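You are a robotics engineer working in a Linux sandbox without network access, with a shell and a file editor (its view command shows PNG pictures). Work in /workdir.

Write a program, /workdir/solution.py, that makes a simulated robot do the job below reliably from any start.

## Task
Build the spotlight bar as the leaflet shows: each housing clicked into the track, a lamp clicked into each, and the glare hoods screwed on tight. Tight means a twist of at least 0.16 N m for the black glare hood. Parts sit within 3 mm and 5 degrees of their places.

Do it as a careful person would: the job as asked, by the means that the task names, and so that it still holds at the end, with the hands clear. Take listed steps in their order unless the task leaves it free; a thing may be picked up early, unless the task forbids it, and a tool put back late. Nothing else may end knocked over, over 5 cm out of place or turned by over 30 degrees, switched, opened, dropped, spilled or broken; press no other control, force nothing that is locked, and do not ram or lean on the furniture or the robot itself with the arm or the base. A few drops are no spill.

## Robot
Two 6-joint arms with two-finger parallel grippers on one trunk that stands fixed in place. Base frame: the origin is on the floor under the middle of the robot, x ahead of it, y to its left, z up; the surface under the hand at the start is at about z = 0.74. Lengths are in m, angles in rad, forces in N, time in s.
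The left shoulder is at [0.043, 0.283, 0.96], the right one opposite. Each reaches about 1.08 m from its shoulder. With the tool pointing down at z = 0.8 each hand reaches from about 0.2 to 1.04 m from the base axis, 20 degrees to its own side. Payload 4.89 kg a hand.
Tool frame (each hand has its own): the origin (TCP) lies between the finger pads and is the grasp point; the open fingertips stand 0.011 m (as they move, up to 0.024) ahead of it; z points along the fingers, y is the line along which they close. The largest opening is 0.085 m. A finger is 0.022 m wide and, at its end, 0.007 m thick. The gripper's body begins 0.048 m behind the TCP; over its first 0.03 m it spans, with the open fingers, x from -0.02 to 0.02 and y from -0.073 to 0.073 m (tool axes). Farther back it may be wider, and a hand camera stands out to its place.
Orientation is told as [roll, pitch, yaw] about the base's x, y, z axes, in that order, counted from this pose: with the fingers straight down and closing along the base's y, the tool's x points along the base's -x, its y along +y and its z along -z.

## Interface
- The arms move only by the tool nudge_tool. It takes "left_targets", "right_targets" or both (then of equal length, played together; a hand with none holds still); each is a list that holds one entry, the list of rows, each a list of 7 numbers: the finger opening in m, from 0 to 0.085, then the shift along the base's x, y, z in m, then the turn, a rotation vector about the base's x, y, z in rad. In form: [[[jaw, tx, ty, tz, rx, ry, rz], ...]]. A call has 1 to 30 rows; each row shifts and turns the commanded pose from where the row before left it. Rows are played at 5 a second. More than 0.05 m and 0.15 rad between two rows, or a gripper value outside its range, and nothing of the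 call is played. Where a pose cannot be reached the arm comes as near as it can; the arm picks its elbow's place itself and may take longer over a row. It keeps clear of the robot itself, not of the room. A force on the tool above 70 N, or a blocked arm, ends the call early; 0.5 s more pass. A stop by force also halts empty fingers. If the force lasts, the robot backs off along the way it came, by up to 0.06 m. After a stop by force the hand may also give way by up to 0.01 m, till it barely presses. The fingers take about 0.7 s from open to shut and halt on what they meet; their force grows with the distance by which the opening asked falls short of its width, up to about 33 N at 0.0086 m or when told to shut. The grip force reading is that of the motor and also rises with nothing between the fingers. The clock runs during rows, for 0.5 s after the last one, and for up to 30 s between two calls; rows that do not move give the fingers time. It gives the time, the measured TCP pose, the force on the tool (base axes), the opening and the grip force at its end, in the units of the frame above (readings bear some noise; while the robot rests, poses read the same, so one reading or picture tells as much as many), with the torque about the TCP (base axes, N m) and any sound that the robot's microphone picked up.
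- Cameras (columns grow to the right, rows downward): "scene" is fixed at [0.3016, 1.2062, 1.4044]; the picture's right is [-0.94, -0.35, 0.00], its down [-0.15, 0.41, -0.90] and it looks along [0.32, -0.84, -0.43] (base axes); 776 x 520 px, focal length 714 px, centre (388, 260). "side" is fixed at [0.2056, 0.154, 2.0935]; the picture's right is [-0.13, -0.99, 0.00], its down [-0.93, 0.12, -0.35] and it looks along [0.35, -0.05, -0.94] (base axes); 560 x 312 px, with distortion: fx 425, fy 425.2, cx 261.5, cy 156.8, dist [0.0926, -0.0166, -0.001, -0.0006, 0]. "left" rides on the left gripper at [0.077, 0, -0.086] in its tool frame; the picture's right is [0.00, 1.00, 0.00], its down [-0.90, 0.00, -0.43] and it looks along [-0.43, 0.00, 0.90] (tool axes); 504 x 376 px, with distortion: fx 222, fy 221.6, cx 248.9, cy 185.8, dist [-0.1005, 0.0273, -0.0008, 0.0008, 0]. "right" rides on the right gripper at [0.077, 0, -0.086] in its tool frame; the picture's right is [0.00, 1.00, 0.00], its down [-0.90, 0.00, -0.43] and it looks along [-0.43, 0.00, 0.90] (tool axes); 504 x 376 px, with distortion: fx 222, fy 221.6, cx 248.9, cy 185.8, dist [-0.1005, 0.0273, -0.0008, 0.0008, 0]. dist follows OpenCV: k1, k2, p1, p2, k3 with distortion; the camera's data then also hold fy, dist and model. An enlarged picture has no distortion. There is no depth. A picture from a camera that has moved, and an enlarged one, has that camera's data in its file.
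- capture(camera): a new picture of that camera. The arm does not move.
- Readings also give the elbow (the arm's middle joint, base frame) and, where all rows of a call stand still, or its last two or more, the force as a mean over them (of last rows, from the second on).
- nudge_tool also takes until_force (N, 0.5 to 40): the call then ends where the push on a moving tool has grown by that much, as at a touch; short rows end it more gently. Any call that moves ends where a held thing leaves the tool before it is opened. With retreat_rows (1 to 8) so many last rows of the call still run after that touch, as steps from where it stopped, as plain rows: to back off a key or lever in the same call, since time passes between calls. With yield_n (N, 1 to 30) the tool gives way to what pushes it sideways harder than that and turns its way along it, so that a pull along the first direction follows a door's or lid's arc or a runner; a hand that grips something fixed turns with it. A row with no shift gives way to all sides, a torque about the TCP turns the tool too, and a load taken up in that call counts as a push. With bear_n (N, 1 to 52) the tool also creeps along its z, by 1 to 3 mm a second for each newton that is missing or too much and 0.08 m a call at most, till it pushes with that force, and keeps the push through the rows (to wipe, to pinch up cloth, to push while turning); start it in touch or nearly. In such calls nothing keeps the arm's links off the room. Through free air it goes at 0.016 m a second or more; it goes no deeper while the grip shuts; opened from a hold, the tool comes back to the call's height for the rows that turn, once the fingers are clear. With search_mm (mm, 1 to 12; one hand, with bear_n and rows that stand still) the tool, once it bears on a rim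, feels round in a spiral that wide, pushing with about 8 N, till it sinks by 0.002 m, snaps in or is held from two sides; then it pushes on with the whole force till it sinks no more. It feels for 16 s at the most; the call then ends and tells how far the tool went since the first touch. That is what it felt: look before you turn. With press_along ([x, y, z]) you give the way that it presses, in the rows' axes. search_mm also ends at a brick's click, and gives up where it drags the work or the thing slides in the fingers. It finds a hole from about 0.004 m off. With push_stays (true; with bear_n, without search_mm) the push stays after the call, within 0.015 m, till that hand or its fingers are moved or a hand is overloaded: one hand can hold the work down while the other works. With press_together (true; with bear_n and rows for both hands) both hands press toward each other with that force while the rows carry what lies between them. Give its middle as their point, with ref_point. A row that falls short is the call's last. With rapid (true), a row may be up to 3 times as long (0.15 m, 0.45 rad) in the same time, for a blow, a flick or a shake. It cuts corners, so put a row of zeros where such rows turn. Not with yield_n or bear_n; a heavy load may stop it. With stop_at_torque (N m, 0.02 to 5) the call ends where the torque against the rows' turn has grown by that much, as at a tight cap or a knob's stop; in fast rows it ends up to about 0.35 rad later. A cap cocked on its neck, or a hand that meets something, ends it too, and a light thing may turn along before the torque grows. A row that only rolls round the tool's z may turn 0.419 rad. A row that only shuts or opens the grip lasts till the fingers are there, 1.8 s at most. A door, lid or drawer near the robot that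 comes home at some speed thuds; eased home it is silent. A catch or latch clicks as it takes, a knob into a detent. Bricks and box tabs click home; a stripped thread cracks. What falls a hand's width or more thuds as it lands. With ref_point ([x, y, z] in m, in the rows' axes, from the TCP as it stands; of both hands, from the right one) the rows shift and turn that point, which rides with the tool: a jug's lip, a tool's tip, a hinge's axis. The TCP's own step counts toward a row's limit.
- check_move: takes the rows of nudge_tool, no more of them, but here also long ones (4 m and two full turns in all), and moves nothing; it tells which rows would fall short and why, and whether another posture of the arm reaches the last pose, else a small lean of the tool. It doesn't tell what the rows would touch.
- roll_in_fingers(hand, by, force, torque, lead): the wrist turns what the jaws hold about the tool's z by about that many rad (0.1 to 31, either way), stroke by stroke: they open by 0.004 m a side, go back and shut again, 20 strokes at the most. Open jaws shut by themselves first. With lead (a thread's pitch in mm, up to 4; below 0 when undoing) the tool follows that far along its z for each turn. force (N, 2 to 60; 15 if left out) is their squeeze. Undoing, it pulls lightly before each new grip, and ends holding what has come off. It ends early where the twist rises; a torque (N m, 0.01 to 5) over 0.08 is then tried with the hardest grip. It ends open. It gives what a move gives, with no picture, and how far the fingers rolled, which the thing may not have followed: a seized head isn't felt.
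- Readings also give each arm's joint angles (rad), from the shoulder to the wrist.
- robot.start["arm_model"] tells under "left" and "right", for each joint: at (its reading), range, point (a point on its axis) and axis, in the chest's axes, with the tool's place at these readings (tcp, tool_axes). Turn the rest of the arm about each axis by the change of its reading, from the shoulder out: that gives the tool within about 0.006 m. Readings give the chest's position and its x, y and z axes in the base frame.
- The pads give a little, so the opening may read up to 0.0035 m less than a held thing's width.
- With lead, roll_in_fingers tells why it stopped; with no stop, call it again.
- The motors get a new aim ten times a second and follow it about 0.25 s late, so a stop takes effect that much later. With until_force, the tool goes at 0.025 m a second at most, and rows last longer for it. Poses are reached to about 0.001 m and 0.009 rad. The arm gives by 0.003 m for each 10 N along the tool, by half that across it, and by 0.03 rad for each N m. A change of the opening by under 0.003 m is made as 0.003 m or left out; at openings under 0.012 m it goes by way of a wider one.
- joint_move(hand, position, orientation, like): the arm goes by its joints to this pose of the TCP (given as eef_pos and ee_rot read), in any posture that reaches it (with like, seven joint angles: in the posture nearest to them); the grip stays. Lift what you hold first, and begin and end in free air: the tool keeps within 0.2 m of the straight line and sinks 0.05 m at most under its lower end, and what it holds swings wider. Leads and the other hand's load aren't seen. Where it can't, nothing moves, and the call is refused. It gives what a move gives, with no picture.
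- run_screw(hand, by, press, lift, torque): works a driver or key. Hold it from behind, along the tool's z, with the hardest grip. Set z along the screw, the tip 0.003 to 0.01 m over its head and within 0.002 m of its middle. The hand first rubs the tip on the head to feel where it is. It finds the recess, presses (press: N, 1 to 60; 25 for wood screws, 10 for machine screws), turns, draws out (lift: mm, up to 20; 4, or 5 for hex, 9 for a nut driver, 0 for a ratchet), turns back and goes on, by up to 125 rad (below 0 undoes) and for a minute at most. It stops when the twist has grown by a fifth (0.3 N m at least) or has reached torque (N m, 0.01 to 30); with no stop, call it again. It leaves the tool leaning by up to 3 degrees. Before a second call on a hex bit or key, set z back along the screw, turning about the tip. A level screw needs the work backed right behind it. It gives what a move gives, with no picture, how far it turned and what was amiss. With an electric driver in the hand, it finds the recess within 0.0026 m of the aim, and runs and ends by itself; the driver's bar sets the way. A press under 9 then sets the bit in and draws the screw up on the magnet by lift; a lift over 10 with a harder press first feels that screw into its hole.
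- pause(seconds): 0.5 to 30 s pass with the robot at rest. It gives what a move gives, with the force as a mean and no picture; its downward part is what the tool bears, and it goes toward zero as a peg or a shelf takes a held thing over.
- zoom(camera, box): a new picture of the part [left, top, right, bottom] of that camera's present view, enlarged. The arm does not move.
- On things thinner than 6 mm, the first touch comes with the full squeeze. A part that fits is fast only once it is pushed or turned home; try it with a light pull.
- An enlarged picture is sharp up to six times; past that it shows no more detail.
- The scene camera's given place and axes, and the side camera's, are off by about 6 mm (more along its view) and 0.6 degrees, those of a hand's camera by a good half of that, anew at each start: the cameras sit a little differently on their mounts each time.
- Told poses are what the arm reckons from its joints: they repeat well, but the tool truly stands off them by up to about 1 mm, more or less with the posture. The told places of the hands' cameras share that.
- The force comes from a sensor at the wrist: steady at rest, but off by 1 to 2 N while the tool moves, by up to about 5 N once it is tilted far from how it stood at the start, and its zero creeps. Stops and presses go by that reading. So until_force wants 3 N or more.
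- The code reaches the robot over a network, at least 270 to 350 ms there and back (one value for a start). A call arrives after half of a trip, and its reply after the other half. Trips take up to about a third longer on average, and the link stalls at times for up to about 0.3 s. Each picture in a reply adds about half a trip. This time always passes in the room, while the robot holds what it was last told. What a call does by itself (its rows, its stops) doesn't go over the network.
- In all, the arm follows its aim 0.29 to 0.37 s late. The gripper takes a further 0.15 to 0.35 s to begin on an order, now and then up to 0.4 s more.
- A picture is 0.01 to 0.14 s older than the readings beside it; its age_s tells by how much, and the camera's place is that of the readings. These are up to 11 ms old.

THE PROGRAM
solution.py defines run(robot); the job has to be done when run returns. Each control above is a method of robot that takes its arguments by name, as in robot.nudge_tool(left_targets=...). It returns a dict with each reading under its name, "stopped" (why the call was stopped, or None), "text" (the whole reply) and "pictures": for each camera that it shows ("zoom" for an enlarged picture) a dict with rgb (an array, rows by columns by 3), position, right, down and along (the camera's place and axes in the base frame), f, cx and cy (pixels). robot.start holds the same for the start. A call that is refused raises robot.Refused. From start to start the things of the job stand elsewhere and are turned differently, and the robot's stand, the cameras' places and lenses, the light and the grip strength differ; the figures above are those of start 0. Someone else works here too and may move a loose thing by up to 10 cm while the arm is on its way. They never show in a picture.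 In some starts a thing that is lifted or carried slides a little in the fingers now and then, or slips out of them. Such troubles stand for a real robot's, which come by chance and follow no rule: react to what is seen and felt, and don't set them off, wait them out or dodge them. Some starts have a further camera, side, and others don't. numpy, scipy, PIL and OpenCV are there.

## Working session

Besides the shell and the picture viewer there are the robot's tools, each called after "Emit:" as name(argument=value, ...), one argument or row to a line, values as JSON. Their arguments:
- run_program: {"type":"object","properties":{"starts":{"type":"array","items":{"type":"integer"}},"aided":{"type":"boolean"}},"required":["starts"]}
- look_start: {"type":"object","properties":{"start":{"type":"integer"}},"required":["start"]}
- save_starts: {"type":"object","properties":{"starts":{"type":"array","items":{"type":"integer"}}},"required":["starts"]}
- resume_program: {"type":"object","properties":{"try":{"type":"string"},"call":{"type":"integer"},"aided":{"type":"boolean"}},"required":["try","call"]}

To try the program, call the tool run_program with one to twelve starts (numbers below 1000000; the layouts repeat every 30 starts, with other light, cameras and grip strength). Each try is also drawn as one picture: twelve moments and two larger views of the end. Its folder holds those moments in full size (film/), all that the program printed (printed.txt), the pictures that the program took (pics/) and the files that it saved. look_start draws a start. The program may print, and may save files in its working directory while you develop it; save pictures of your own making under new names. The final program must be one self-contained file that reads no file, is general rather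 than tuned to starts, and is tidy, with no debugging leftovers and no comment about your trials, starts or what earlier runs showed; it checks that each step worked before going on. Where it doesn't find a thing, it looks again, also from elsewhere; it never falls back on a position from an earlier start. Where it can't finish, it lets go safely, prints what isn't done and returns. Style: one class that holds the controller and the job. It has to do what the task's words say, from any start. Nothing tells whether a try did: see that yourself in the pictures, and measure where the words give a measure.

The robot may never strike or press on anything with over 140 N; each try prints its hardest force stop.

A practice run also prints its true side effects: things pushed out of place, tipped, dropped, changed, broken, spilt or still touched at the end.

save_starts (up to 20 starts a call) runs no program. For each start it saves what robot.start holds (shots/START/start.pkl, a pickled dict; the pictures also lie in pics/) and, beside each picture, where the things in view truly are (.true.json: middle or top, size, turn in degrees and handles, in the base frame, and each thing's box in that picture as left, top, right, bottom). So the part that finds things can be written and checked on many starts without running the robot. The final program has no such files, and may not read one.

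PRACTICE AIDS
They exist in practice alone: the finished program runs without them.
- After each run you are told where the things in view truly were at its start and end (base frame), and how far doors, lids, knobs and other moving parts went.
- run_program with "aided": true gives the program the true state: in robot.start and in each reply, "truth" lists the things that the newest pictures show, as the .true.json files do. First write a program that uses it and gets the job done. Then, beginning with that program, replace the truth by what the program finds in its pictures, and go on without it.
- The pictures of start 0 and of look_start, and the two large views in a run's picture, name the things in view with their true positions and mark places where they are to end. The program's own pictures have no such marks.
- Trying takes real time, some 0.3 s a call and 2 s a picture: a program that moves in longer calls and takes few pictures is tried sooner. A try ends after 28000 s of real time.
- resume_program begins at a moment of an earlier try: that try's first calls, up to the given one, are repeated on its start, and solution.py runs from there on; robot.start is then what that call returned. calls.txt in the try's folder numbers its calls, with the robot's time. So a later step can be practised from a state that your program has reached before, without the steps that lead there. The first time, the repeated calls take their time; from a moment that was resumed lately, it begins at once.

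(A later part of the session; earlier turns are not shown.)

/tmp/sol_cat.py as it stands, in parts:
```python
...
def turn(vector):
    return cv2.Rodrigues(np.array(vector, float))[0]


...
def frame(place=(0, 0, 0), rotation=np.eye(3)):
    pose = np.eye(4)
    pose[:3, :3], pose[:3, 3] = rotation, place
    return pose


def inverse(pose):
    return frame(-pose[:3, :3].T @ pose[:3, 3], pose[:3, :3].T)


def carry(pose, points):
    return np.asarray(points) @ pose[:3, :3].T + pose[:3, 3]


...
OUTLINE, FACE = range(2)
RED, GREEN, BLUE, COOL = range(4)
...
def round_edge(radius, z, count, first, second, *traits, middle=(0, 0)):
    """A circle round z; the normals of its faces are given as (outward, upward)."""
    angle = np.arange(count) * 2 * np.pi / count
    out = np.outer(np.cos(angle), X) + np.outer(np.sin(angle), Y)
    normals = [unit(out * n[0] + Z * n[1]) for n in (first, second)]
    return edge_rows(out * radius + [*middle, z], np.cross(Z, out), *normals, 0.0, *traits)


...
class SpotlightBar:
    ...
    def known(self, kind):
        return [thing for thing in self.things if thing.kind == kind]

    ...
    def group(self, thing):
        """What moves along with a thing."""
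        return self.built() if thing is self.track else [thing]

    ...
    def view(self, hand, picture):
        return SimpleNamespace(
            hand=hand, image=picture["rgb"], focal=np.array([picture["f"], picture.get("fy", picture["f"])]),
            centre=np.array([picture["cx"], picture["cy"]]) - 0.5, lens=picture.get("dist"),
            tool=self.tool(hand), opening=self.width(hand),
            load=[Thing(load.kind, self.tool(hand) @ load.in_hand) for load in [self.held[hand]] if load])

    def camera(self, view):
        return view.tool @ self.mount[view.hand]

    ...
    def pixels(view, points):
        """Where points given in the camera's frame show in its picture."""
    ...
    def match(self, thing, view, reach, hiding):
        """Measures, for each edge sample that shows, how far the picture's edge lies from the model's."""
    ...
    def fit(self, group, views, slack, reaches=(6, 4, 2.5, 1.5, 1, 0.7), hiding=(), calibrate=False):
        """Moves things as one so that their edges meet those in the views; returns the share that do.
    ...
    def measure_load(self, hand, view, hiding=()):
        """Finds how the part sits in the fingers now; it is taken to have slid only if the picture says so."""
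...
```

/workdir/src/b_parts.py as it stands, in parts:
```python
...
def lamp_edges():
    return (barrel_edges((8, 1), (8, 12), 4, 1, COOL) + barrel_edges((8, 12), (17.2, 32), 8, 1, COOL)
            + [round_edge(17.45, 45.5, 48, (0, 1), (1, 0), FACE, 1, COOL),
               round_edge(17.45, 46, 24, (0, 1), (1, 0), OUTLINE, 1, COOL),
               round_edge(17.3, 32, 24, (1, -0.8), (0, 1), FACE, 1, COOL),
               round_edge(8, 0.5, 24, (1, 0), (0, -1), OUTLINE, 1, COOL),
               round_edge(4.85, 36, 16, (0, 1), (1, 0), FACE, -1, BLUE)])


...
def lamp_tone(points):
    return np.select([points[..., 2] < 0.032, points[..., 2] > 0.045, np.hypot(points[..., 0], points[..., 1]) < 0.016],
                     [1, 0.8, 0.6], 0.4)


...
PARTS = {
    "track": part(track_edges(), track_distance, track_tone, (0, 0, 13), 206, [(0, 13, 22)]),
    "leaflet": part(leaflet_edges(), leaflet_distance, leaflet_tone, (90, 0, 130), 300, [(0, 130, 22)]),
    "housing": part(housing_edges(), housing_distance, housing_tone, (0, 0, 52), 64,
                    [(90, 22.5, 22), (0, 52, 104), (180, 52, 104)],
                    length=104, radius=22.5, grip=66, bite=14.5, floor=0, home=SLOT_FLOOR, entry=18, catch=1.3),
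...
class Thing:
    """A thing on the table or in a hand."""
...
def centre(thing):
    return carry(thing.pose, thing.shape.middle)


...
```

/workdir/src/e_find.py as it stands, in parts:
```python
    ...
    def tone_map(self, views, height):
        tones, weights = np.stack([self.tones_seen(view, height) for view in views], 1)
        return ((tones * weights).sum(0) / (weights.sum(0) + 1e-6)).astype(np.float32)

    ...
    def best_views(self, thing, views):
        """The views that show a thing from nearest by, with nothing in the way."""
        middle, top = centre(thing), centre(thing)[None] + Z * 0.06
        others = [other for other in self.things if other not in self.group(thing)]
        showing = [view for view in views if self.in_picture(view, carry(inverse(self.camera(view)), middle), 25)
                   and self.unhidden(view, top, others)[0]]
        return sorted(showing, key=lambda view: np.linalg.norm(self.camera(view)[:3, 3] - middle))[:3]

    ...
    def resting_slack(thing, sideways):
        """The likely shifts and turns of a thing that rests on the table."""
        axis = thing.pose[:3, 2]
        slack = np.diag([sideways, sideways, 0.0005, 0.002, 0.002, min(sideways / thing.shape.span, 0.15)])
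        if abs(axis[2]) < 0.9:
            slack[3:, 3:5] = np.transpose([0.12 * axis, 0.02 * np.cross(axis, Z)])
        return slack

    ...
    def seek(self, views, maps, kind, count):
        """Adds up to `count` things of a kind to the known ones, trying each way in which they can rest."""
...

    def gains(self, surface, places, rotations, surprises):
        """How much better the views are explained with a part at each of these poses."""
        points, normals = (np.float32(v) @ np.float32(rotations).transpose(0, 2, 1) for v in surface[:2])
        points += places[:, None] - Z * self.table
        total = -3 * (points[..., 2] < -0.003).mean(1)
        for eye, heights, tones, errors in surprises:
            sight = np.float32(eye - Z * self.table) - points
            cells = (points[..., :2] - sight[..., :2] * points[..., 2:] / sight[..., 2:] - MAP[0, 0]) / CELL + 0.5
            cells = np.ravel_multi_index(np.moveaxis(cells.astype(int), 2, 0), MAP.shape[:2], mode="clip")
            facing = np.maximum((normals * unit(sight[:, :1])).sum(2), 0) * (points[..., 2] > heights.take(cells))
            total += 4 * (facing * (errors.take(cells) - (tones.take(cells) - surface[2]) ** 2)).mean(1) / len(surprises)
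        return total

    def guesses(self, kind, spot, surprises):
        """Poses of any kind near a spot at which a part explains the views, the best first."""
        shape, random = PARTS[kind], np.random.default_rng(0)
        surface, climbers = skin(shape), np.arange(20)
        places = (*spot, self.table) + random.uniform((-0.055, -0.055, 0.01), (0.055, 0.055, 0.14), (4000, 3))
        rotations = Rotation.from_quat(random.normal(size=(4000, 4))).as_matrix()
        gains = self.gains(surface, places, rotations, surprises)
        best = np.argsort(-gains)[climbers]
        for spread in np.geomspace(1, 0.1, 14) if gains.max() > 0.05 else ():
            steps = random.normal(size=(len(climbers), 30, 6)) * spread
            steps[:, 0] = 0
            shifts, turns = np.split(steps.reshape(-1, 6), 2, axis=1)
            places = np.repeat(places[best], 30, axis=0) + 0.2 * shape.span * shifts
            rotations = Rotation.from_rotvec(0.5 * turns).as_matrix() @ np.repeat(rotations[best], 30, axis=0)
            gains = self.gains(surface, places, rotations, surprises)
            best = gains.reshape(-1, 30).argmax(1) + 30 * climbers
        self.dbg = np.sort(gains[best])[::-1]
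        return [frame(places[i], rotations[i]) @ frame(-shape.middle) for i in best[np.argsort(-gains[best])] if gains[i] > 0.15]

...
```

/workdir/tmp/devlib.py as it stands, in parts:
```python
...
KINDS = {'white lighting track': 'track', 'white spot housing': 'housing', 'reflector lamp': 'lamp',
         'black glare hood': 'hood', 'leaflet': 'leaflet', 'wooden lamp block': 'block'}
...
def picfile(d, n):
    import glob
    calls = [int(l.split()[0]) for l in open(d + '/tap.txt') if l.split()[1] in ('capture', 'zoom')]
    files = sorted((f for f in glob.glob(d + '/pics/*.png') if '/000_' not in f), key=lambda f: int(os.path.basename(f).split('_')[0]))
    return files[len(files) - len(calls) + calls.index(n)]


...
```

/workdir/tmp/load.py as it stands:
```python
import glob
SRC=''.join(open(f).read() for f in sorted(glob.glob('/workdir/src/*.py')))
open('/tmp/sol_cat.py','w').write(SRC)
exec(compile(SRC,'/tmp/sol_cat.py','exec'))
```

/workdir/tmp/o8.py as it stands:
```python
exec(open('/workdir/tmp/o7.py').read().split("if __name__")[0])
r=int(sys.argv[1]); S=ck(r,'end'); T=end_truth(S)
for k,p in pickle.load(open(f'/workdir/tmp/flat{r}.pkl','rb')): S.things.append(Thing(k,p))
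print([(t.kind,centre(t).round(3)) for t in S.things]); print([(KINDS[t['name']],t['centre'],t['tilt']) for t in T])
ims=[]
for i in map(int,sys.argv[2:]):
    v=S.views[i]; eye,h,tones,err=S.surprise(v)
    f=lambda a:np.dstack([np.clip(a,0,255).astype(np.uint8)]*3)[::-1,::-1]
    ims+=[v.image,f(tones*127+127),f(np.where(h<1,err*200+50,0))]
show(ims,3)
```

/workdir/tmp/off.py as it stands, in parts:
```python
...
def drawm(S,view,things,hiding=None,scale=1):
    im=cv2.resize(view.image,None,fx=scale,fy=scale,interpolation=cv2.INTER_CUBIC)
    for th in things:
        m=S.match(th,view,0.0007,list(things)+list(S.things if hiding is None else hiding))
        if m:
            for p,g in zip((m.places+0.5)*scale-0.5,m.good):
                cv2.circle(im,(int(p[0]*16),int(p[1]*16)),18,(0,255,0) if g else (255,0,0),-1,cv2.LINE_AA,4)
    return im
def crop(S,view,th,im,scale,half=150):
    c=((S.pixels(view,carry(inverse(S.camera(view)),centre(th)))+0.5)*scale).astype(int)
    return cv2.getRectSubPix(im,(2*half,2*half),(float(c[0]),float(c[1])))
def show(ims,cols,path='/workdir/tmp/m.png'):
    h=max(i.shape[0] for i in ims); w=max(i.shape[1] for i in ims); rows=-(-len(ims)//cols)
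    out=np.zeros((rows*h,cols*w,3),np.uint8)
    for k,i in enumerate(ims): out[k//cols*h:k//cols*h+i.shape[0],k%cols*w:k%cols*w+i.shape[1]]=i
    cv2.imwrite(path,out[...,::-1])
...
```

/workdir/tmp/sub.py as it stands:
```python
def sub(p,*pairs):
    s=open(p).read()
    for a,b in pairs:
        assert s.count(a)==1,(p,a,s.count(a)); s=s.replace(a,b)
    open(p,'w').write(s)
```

View /workdir/tmp/m.png

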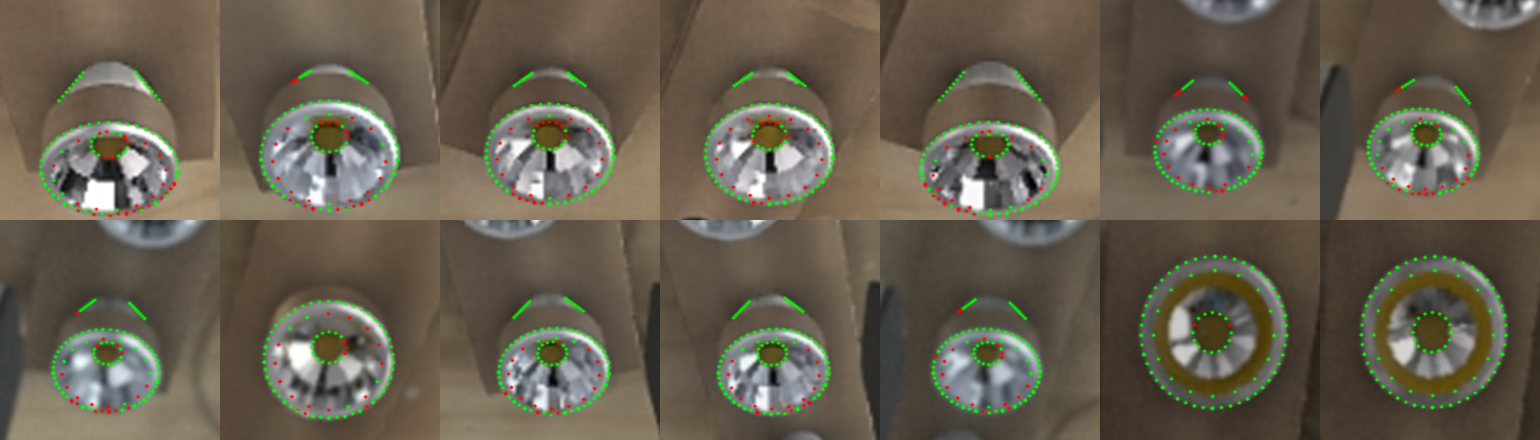

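```bash
cd /workdir && cat > tmp/fl.py <<'EOF'
exec(open('/workdir/tmp/off.py').read())
def end_truth(S):
    T={}
    for L in S.truths:
        for t in L:
            if t['name'] in KINDS: T[(t['name'],tuple(np.round(t['centre'],2)))]=t
    return list(T.values())
def tilt(p): return round(float(np.degrees(np.arccos(np.clip(p[2,2],-1,1)))))
def cmp(T,th):
    L=[t for t in T if KINDS[t['name']]==th.kind]
    if not L: return f'{np.round(centre(th),3)} tilt {tilt(th.pose)}'
    t=min(L,key=lambda t:np.linalg.norm(np.array(t['centre'])-centre(th)))
    return f"d={np.round((centre(th)-t['centre'])*1000).astype(int).tolist()} tilt {tilt(th.pose)}/{t['tilt']}"
EOF
sed -i '1s/.*/exec(open("\/workdir\/tmp\/fl.py").read())/' tmp/o8.py tmp/o7.py; python3 tmp/o8.py 136 1 5 10
```

```text
[('track', array([0.719, 0.047, 0.754])), ('leaflet', array([0.974, 0.038, 0.871])), ('block', array([ 0.651, -0.32 ,  0.757])), ('housing', array([0.642, 0.166, 0.764])), ('hood', array([ 0.453, -0.076,  0.763])), ('hood', array([0.786, 0.112, 0.763])), ('lamp', array([ 0.721, -0.171,  0.764]))]
[('track', [0.718, 0.048, 0.753], 0), ('housing', [0.717, -0.078, 0.818], 0), ('housing', [0.708, 0.048, 0.811], 12), ('housing', [0.641, 0.167, 0.763], 90), ('lamp', [0.632, -0.195, 0.763], 0), ('lamp', [0.657, -0.321, 0.782], 1), ('lamp', [0.721, -0.171, 0.763], 0), ('hood', [0.454, -0.075, 0.762], 0), ('hood', [0.786, 0.113, 0.762], 0), ('hood', [0.793, -0.008, 0.765], 90), ('leaflet', [0.98, 0.038, 0.873], 0), ('block', [0.657, -0.321, 0.757], 0)]
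```

View /workdir/tmp/m.png

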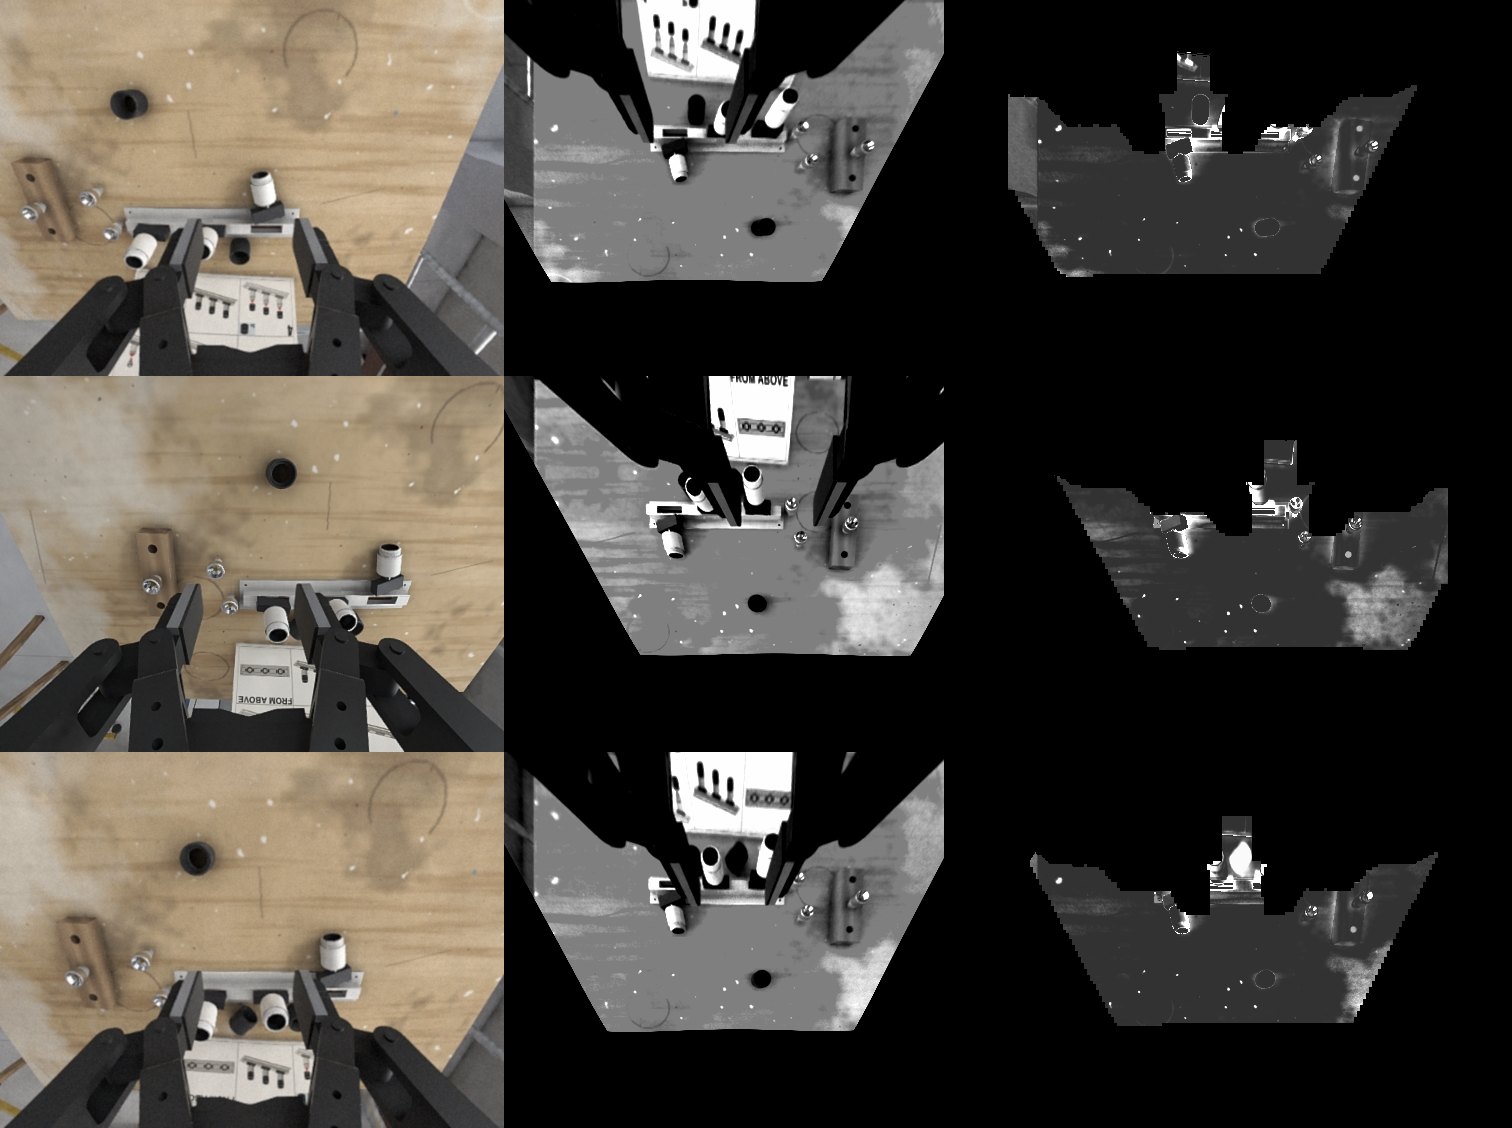

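```bash
cd /workdir && cat > tmp/e1.py <<'EOF'
exec(open('/workdir/tmp/sub.py').read())
sub('src/e_find.py',
("def gains(self, surface, places, rotations, surprises):","def gains(self, surface, places, rotations, surprises, caution):"),
("errors.take(cells) - (tones.take(cells)","errors.take(cells) - caution * (tones.take(cells)"),
('''        gains = self.gains(surface, places, rotations, surprises)
        best = np.argsort(-gains)[climbers]
        for spread in np.geomspace(1, 0.1, 14) if gains.max() > 0.05 else ():
''','''        best = np.argsort(-self.gains(surface, places, rotations, surprises, 0.4))[climbers]
        for spread in np.geomspace(1, 0.1, 14):
'''),
('''            gains = self.gains(surface, places, rotations, surprises)
''','''            gains = self.gains(surface, places, rotations, surprises, 1 - 0.5 * spread)
'''))
EOF
python3 tmp/e1.py; cat > tmp/o9.py <<'EOF'
exec(open('/workdir/tmp/fl.py').read())
ims=[]
for r in (136,132,139,147,122):
    S=ck(r,'end'); T=end_truth(S)
    for t in T:
        if KINDS[t['name']]!='lamp' or t['tilt']>10 and t['tilt']<170: continue
        c=np.array(t['centre']); th=Thing('lamp',frame(c,turn(X*np.pi*(t['tilt']>90)))@frame(-PARTS['lamp'].middle))
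        if any(np.linalg.norm(centre(o)-c)<0.01 for o in S.known('lamp')) : continue
        row=[]
        for v in S.best_views(th,S.views):
            p=Thing('lamp',th.pose); row.append(round(S.fit([p],[v],S.resting_slack(p,0.01),(12,8,5,3,2,1),S.things),2))
            ims.append(crop(S,v,p,drawm(S,v,[p],scale=4),4,62))
        print(r,c,row)
show(ims,12)
EOF
python3 tmp/o9.py; python3 tmp/o7.py 122 132 > tmp/a.txt & python3 tmp/o7.py 136 139; wait; cat tmp/a.txt
```

```text
136 [ 0.632 -0.195  0.763] [np.float64(0.97), np.float64(0.94), np.float64(0.95)]
136 [ 0.657 -0.321  0.782] [np.float64(0.97), np.float64(0.96), np.float64(0.97)]
136 [ 0.721 -0.171  0.763] [np.float64(0.97), np.float64(0.94), np.float64(0.98)]
139 [ 0.683 -0.18   0.771] [np.float64(0.83), np.float64(0.65), np.float64(0.83)]
139 [ 0.863 -0.085  0.763] [np.float64(0.55), np.float64(0.47), np.float64(0.68)]
147 [ 0.678 -0.111  0.845] [np.float64(0.95), np.float64(0.34), np.float64(0.86)]
147 [0.672 0.016 0.771] [np.float64(0.64), np.float64(0.83), np.float64(0.91)]
122 [0.771 0.019 0.845] [np.float64(0.46), np.float64(0.64), np.float64(0.94)]
122 [0.769 0.144 0.845] [np.float64(0.71), np.float64(0.55), np.float64(0.77)]
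122 [ 0.774 -0.106  0.772] [np.float64(0.82), np.float64(0.71), np.float64(0.69)]
== 136
stock 22 [2, 2, 1] [0, 0, 0]
  flat housing d=[1, -1, 1] tilt 90/90
  flat hood d=[-1, -1, 1] tilt 0/0
  flat hood d=[0, -1, 1] tilt 0/0
  flat lamp d=[0, 0, 1] tilt 0/0
  housing true tilt 0 z 0.078 5 2.4s 0.8s [ 0.47  0.2   0.12  0.08 -0.03 -0.21]
       d=[1, 1, -1] tilt 2/0 -> d=[0, 0, 1] tilt 0/0 0.81
       d=[-1, -1, -10] tilt 5/0 -> d=[0, 0, 1] tilt 0/0 0.81
  housing true tilt 12 z 0.071 5 0.9s 0.8s [0.73 0.69 0.63 0.41 0.28 0.02]
       d=[1, -1, 2] tilt 14/12 -> d=[1, -1, 1] tilt 12/12 0.83
       d=[2, 0, 2] tilt 14/12 -> d=[1, -1, 0] tilt 12/12 0.83
       d=[4, 3, 6] tilt 15/12 -> d=[1, -1, 1] tilt 12/12 0.83
  lamp true tilt 0 z 0.023 5 0.4s 1.0s [ 0.   -0.01 -0.01 -0.05 -0.06 -0.15]
  lamp true tilt 1 z 0.042 5 0.5s 1.0s [ 0.36  0.35  0.32  0.14  0.02 -0.24]
       d=[91, -131, 79] tilt 75/1 -> d=[87, -124, 84] tilt 84/1 0.05
       d=[90, -126, 83] tilt 75/1 -> d=[86, -119, 84] tilt 70/1 0.11
       d=[89, -127, 82] tilt 71/1 -> d=[85, -119, 85] tilt 69/1 0.09
  hood true tilt 90 z 0.025 5 0.0s 1.5s [0.89 0.88 0.87 0.86 0.86 0.83]
       d=[-2, -1, -2] tilt 92/90 -> d=[0, 0, 0] tilt 92/90 0.96
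       d=[-4, -2, -1] tilt 9/90 -> d=[-1, -1, -1] tilt 2/90 0.42
       d=[-3, -3, -1] tilt 84/90 -> d=[0, 0, 0] tilt 90/90 0.97
== 139
stock 19 [0, 2, 0] [0, 0, 0]
  flat housing d=[2, 0, -8] tilt 0/0
  lamp true tilt 0 z 0.031 5 2.9s 1.1s [0.95 0.91 0.89 0.87 0.82 0.5 ]
       d=[-2, 5, -4] tilt 15/0 -> d=[0, 0, 0] tilt 2/0 0.71
       d=[-17, -2, 0] tilt 42/0 -> d=[-18, -1, 3] tilt 40/0 0.28
       d=[-13, -1, -8] tilt 47/0 -> d=[-12, 1, 5] tilt 51/0 0.37
  lamp true tilt 180 z 0.023 5 0.9s 1.0s [0.95 0.95 0.95 0.95 0.93 0.91]
       d=[60, 10, 20] tilt 76/180 -> d=[64, 19, 13] tilt 86/180 0.3
       d=[64, 16, 15] tilt 72/180 -> d=[65, 19, 12] tilt 86/180 0.33
       d=[63, 17, 15] tilt 72/180 -> d=[65, 19, 13] tilt 84/180 0.33
== 122
stock 14 [0, 3, 0] [1, 1, 0]
  flat hood d=[0, 0, 1] tilt 0/0
  flat hood d=[0, 0, 1] tilt 0/0
  flat hood d=[1, 0, 0] tilt 90/90
  lamp true tilt 0 z 0.105 5 4.1s 1.1s [0.91 0.89 0.86 0.81 0.61 0.36]
       d=[1, 1, 0] tilt 4/0 -> d=[0, 0, 0] tilt 2/0 0.65
       d=[-2, 0, 0] tilt 4/0 -> d=[0, 0, 0] tilt 1/0 0.67
       d=[-4, -1, -1] tilt 9/0 -> d=[0, 0, 0] tilt 1/0 0.65
  lamp true tilt 0 z 0.105 5 2.0s 1.0s [0.41 0.41 0.4  0.38 0.34 0.21]
       d=[-11, 2, -1] tilt 35/0 -> d=[-6, 1, 2] tilt 28/0 0.5
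       d=[-12, 4, 1] tilt 31/0 -> d=[0, 0, -1] tilt 0/0 0.63
       d=[2, -3, 2] tilt 10/0 -> d=[1, 0, 0] tilt 2/0 0.66
  lamp true tilt 6 z 0.032 5 0.7s 1.0s [0.87 0.85 0.84 0.8  0.73 0.47]
       d=[-19, 3, 0] tilt 46/6 -> d=[-14, -1, -5] tilt 33/6 0.34
       d=[-3, 1, -2] tilt 14/6 -> d=[0, 0, 0] tilt 3/6 0.79
       d=[-14, 5, 1] tilt 38/6 -> d=[-11, 4, -4] tilt 29/6 0.35
== 132
stock 22 [3, 2, 0] [0, 0, 0]
  flat hood d=[-1, 0, 0] tilt 0/0
  flat lamp d=[-1, 0, 0] tilt 73/73
  housing true tilt 85 z 0.039 5 3.0s 0.8s [1.03 1.01 1.01 0.99 0.94 0.72]
       d=[0, 0, -5] tilt 81/85 -> d=[0, -1, 1] tilt 85/85 0.8
       d=[1, -1, -6] tilt 76/85 -> d=[0, -1, 1] tilt 85/85 0.8
       d=[-2, -1, -2] tilt 84/85 -> d=[-1, -1, 1] tilt 85/85 0.8
  housing true tilt 75 z 0.024 5 0.4s 0.9s [ 0.24  0.22  0.21  0.2   0.1  -0.09]
       d=[41, -3, 3] tilt 90/85 -> d=[43, -3, 3] tilt 93/85 0.49
       d=[40, -6, 2] tilt 92/85 -> d=[43, -3, 3] tilt 93/85 0.49
       d=[8, 2, 7] tilt 78/75 -> d=[5, 0, 1] tilt 81/75 0.42
  housing true tilt 15 z 0.067 5 1.1s 0.8s [0.6  0.58 0.55 0.32 0.27 0.03]
       d=[-2, 1, -1] tilt 17/15 -> d=[-1, 0, -1] tilt 15/15 0.86
       d=[1, 1, 3] tilt 17/15 -> d=[-1, 0, -1] tilt 15/15 0.86
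       d=[-3, 1, 5] tilt 17/15 -> d=[-1, 0, -1] tilt 15/15 0.86
  lamp true tilt 73 z 0.014 5 1.1s 1.1s [0.68 0.67 0.67 0.66 0.63 0.45]
       d=[3, -1, -5] tilt 70/73 -> d=[1, 0, -1] tilt 68/73 0.8
       d=[1, -1, -1] tilt 68/73 -> d=[0, 0, -1] tilt 68/73 0.81
       d=[1, 0, 0] tilt 69/73 -> d=[0, 0, -1] tilt 68/73 0.8
  lamp true tilt 73 z 0.048 5 0.4s 1.1s [0.76 0.75 0.73 0.63 0.6  0.5 ]
       d=[0, 1, -1] tilt 66/73 -> d=[1, 0, -1] tilt 69/73 0.77
       d=[1, 0, 0] tilt 68/73 -> d=[0, 0, -1] tilt 69/73 0.79
       d=[0, 0, 1] tilt 68/73 -> d=[0, 0, -1] tilt 69/73 0.78
```

View /workdir/tmp/m.png

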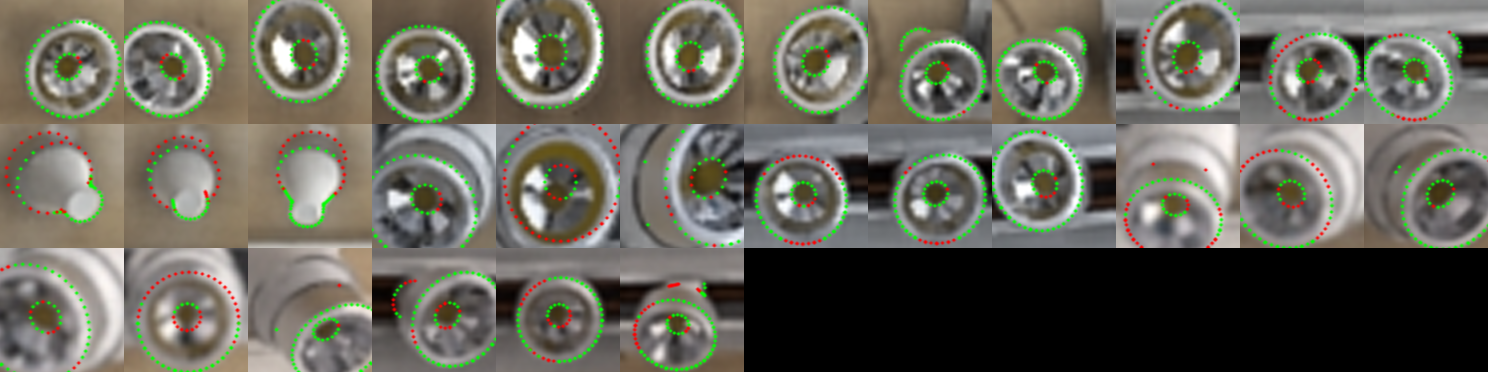

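```bash
cd /workdir && cat > tmp/e1.py <<'EOF'
exec(open('/workdir/tmp/sub.py').read())
sub('src/b_parts.py',
('''               round_edge(17.45, 46, 24, (0, 1), (1, 0), OUTLINE, 1, COOL),
''',''),
("round_edge(17.3, 32, 24, (1, -0.8), (0, 1), FACE, 1, COOL)","round_edge(17.3, 32, 32, (1, -0.9), (1, 0.5), FACE, 1, COOL)"),
("[1, 0.8, 0.6], 0.4)","[1, 0.8, 0.4], 0.3)"))
EOF
python3 tmp/e1.py; cat > tmp/o10.py <<'EOF'
exec(open('/workdir/tmp/fl.py').read())
ims=[]
for d in sorted(glob.glob('/workdir/runs/019_*'))[1:7]:
    ns=[int(m.group(1)) for l in open(d+'/log.txt') if (m:=re.match(r'\[(\d+)\] load hood',l))]
    im=cv2.imread(picfile(d,ns[0]))[...,::-1]; ims.append(np.clip(im*2.5,0,255).astype(np.uint8)); print(im.shape)
show(ims,3)
EOF
python3 tmp/o10.py
```

```text
(376, 504, 3)
(376, 504, 3)
(376, 504, 3)
(376, 504, 3)
(376, 504, 3)
(376, 504, 3)
```

View /workdir/tmp/m.png

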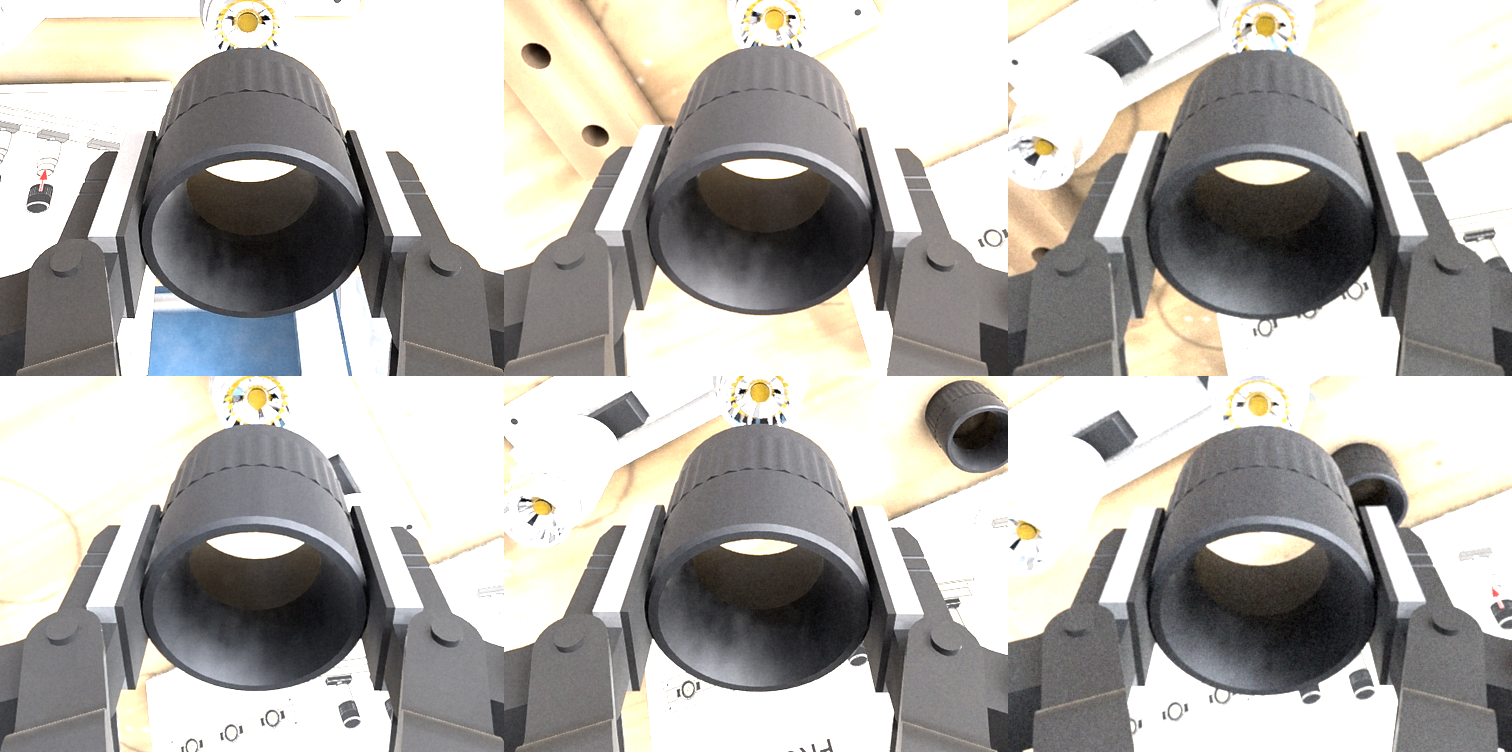

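```bash
cd /workdir && cat > tmp/o11.py <<'EOF'
exec(open('/workdir/tmp/fl.py').read())
def unwrap(S,view,pose,zs,th):
    eye=carry(inverse(pose),S.camera(view)[:3,3]); a=np.arctan2(eye[1],eye[0])+np.linspace(-1,1,200)
    P=np.stack(np.broadcast_arrays(0.0244*np.cos(a),0.0244*np.sin(a),zs[:,None]),-1)
    g=S.pixels(view,carry(inverse(S.camera(view))@pose,P)).astype(np.float32)
    return cv2.remap(view.image.astype(np.float32).mean(2),g[...,0],g[...,1],cv2.INTER_LINEAR),a
ims=[]
def rep(S,v,pose,th,tag):
    im,a=unwrap(S,v,pose,np.linspace(0,0.045,91),th); ims.append(np.dstack([np.clip((im-im.mean())*8+128,0,255).astype(np.uint8)]*3))
    out=[]
    for rows in (im[8:36],im[54:82]):
        p=np.log(rows.mean(0)+5); p=(p-ndimage.gaussian_filter1d(p,12))*np.hanning(200)
        F=np.abs(np.exp(1j*np.outer(np.arange(16,80),a))@p)/100; out.append((16+F.argmax(),round(F.max()*100,2),round(F[36-16]*100,2)))
    print(tag,[tuple(map(float,o)) for o in out])
for d in sorted(glob.glob('/workdir/runs/019_*'))[1:7]:
    ns=[int(m.group(1)) for l in open(d+'/log.txt') if (m:=re.match(r'\[(\d+)\] load hood',l))]
    for n in ns[:2]:
        S=ck(d,f'v{n}'); v=S.last_view; S.measure_load(v.hand,v); th=S.held[v.hand]; rep(S,v,th.pose,th,'held')
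for r in (122,132,136):
    S=ck(r,'end'); T=end_truth(S); S.seek(S.views,functools.cache(lambda h:S.tone_map(S.views,h)),'hood',3)
    for th in S.known('hood'):
        for v in S.best_views(th,S.views)[:2]: rep(S,v,th.pose,th,f'{r} {tilt(th.pose)}')
show(ims,6)
EOF
python3 tmp/o11.py
```

```text
held [(34.0, 1.62, 1.39), (24.0, 0.11, 0.03)]
held [(34.0, 1.55, 1.41), (16.0, 0.3, 0.05)]
held [(36.0, 1.37, 1.37), (16.0, 0.16, 0.04)]
held [(34.0, 1.19, 1.06), (40.0, 0.2, 0.1)]
held [(36.0, 1.47, 1.47), (23.0, 0.38, 0.1)]
held [(36.0, 1.5, 1.5), (17.0, 0.44, 0.06)]
held [(35.0, 1.4, 1.32), (16.0, 0.34, 0.13)]
held [(34.0, 1.54, 1.31), (16.0, 0.25, 0.07)]
held [(35.0, 1.42, 1.41), (44.0, 0.23, 0.05)]
held [(35.0, 1.71, 1.66), (16.0, 0.31, 0.03)]
held [(33.0, 1.24, 1.01), (16.0, 0.27, 0.1)]
held [(34.0, 1.54, 1.18), (16.0, 0.2, 0.05)]
122 0 [(37.0, 0.49, 0.48), (30.0, 0.58, 0.36)]
122 0 [(20.0, 0.57, 0.08), (19.0, 0.34, 0.22)]
122 0 [(17.0, 0.78, 0.25), (26.0, 0.29, 0.05)]
122 0 [(18.0, 0.39, 0.22), (19.0, 0.49, 0.21)]
122 90 [(16.0, 0.2, 0.17), (16.0, 0.42, 0.03)]
122 90 [(16.0, 0.63, 0.08), (19.0, 0.69, 0.09)]
132 0 [(32.0, 1.75, 1.12), (35.0, 1.6, 1.52)]
132 0 [(33.0, 0.72, 0.48), (16.0, 0.78, 0.17)]
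132 91 [(16.0, 0.34, 0.08), (35.0, 1.98, 1.92)]
132 91 [(16.0, 0.36, 0.12), (36.0, 1.53, 1.53)]
132 0 [(24.0, 0.37, 0.2), (39.0, 0.33, 0.2)]
132 0 [(37.0, 0.61, 0.6), (26.0, 0.27, 0.22)]
136 0 [(17.0, 0.52, 0.18), (20.0, 0.46, 0.16)]
136 0 [(20.0, 0.43, 0.12), (22.0, 0.51, 0.15)]
136 0 [(23.0, 0.97, 0.13), (16.0, 0.33, 0.17)]
136 0 [(20.0, 0.68, 0.27), (19.0, 0.6, 0.22)]
```

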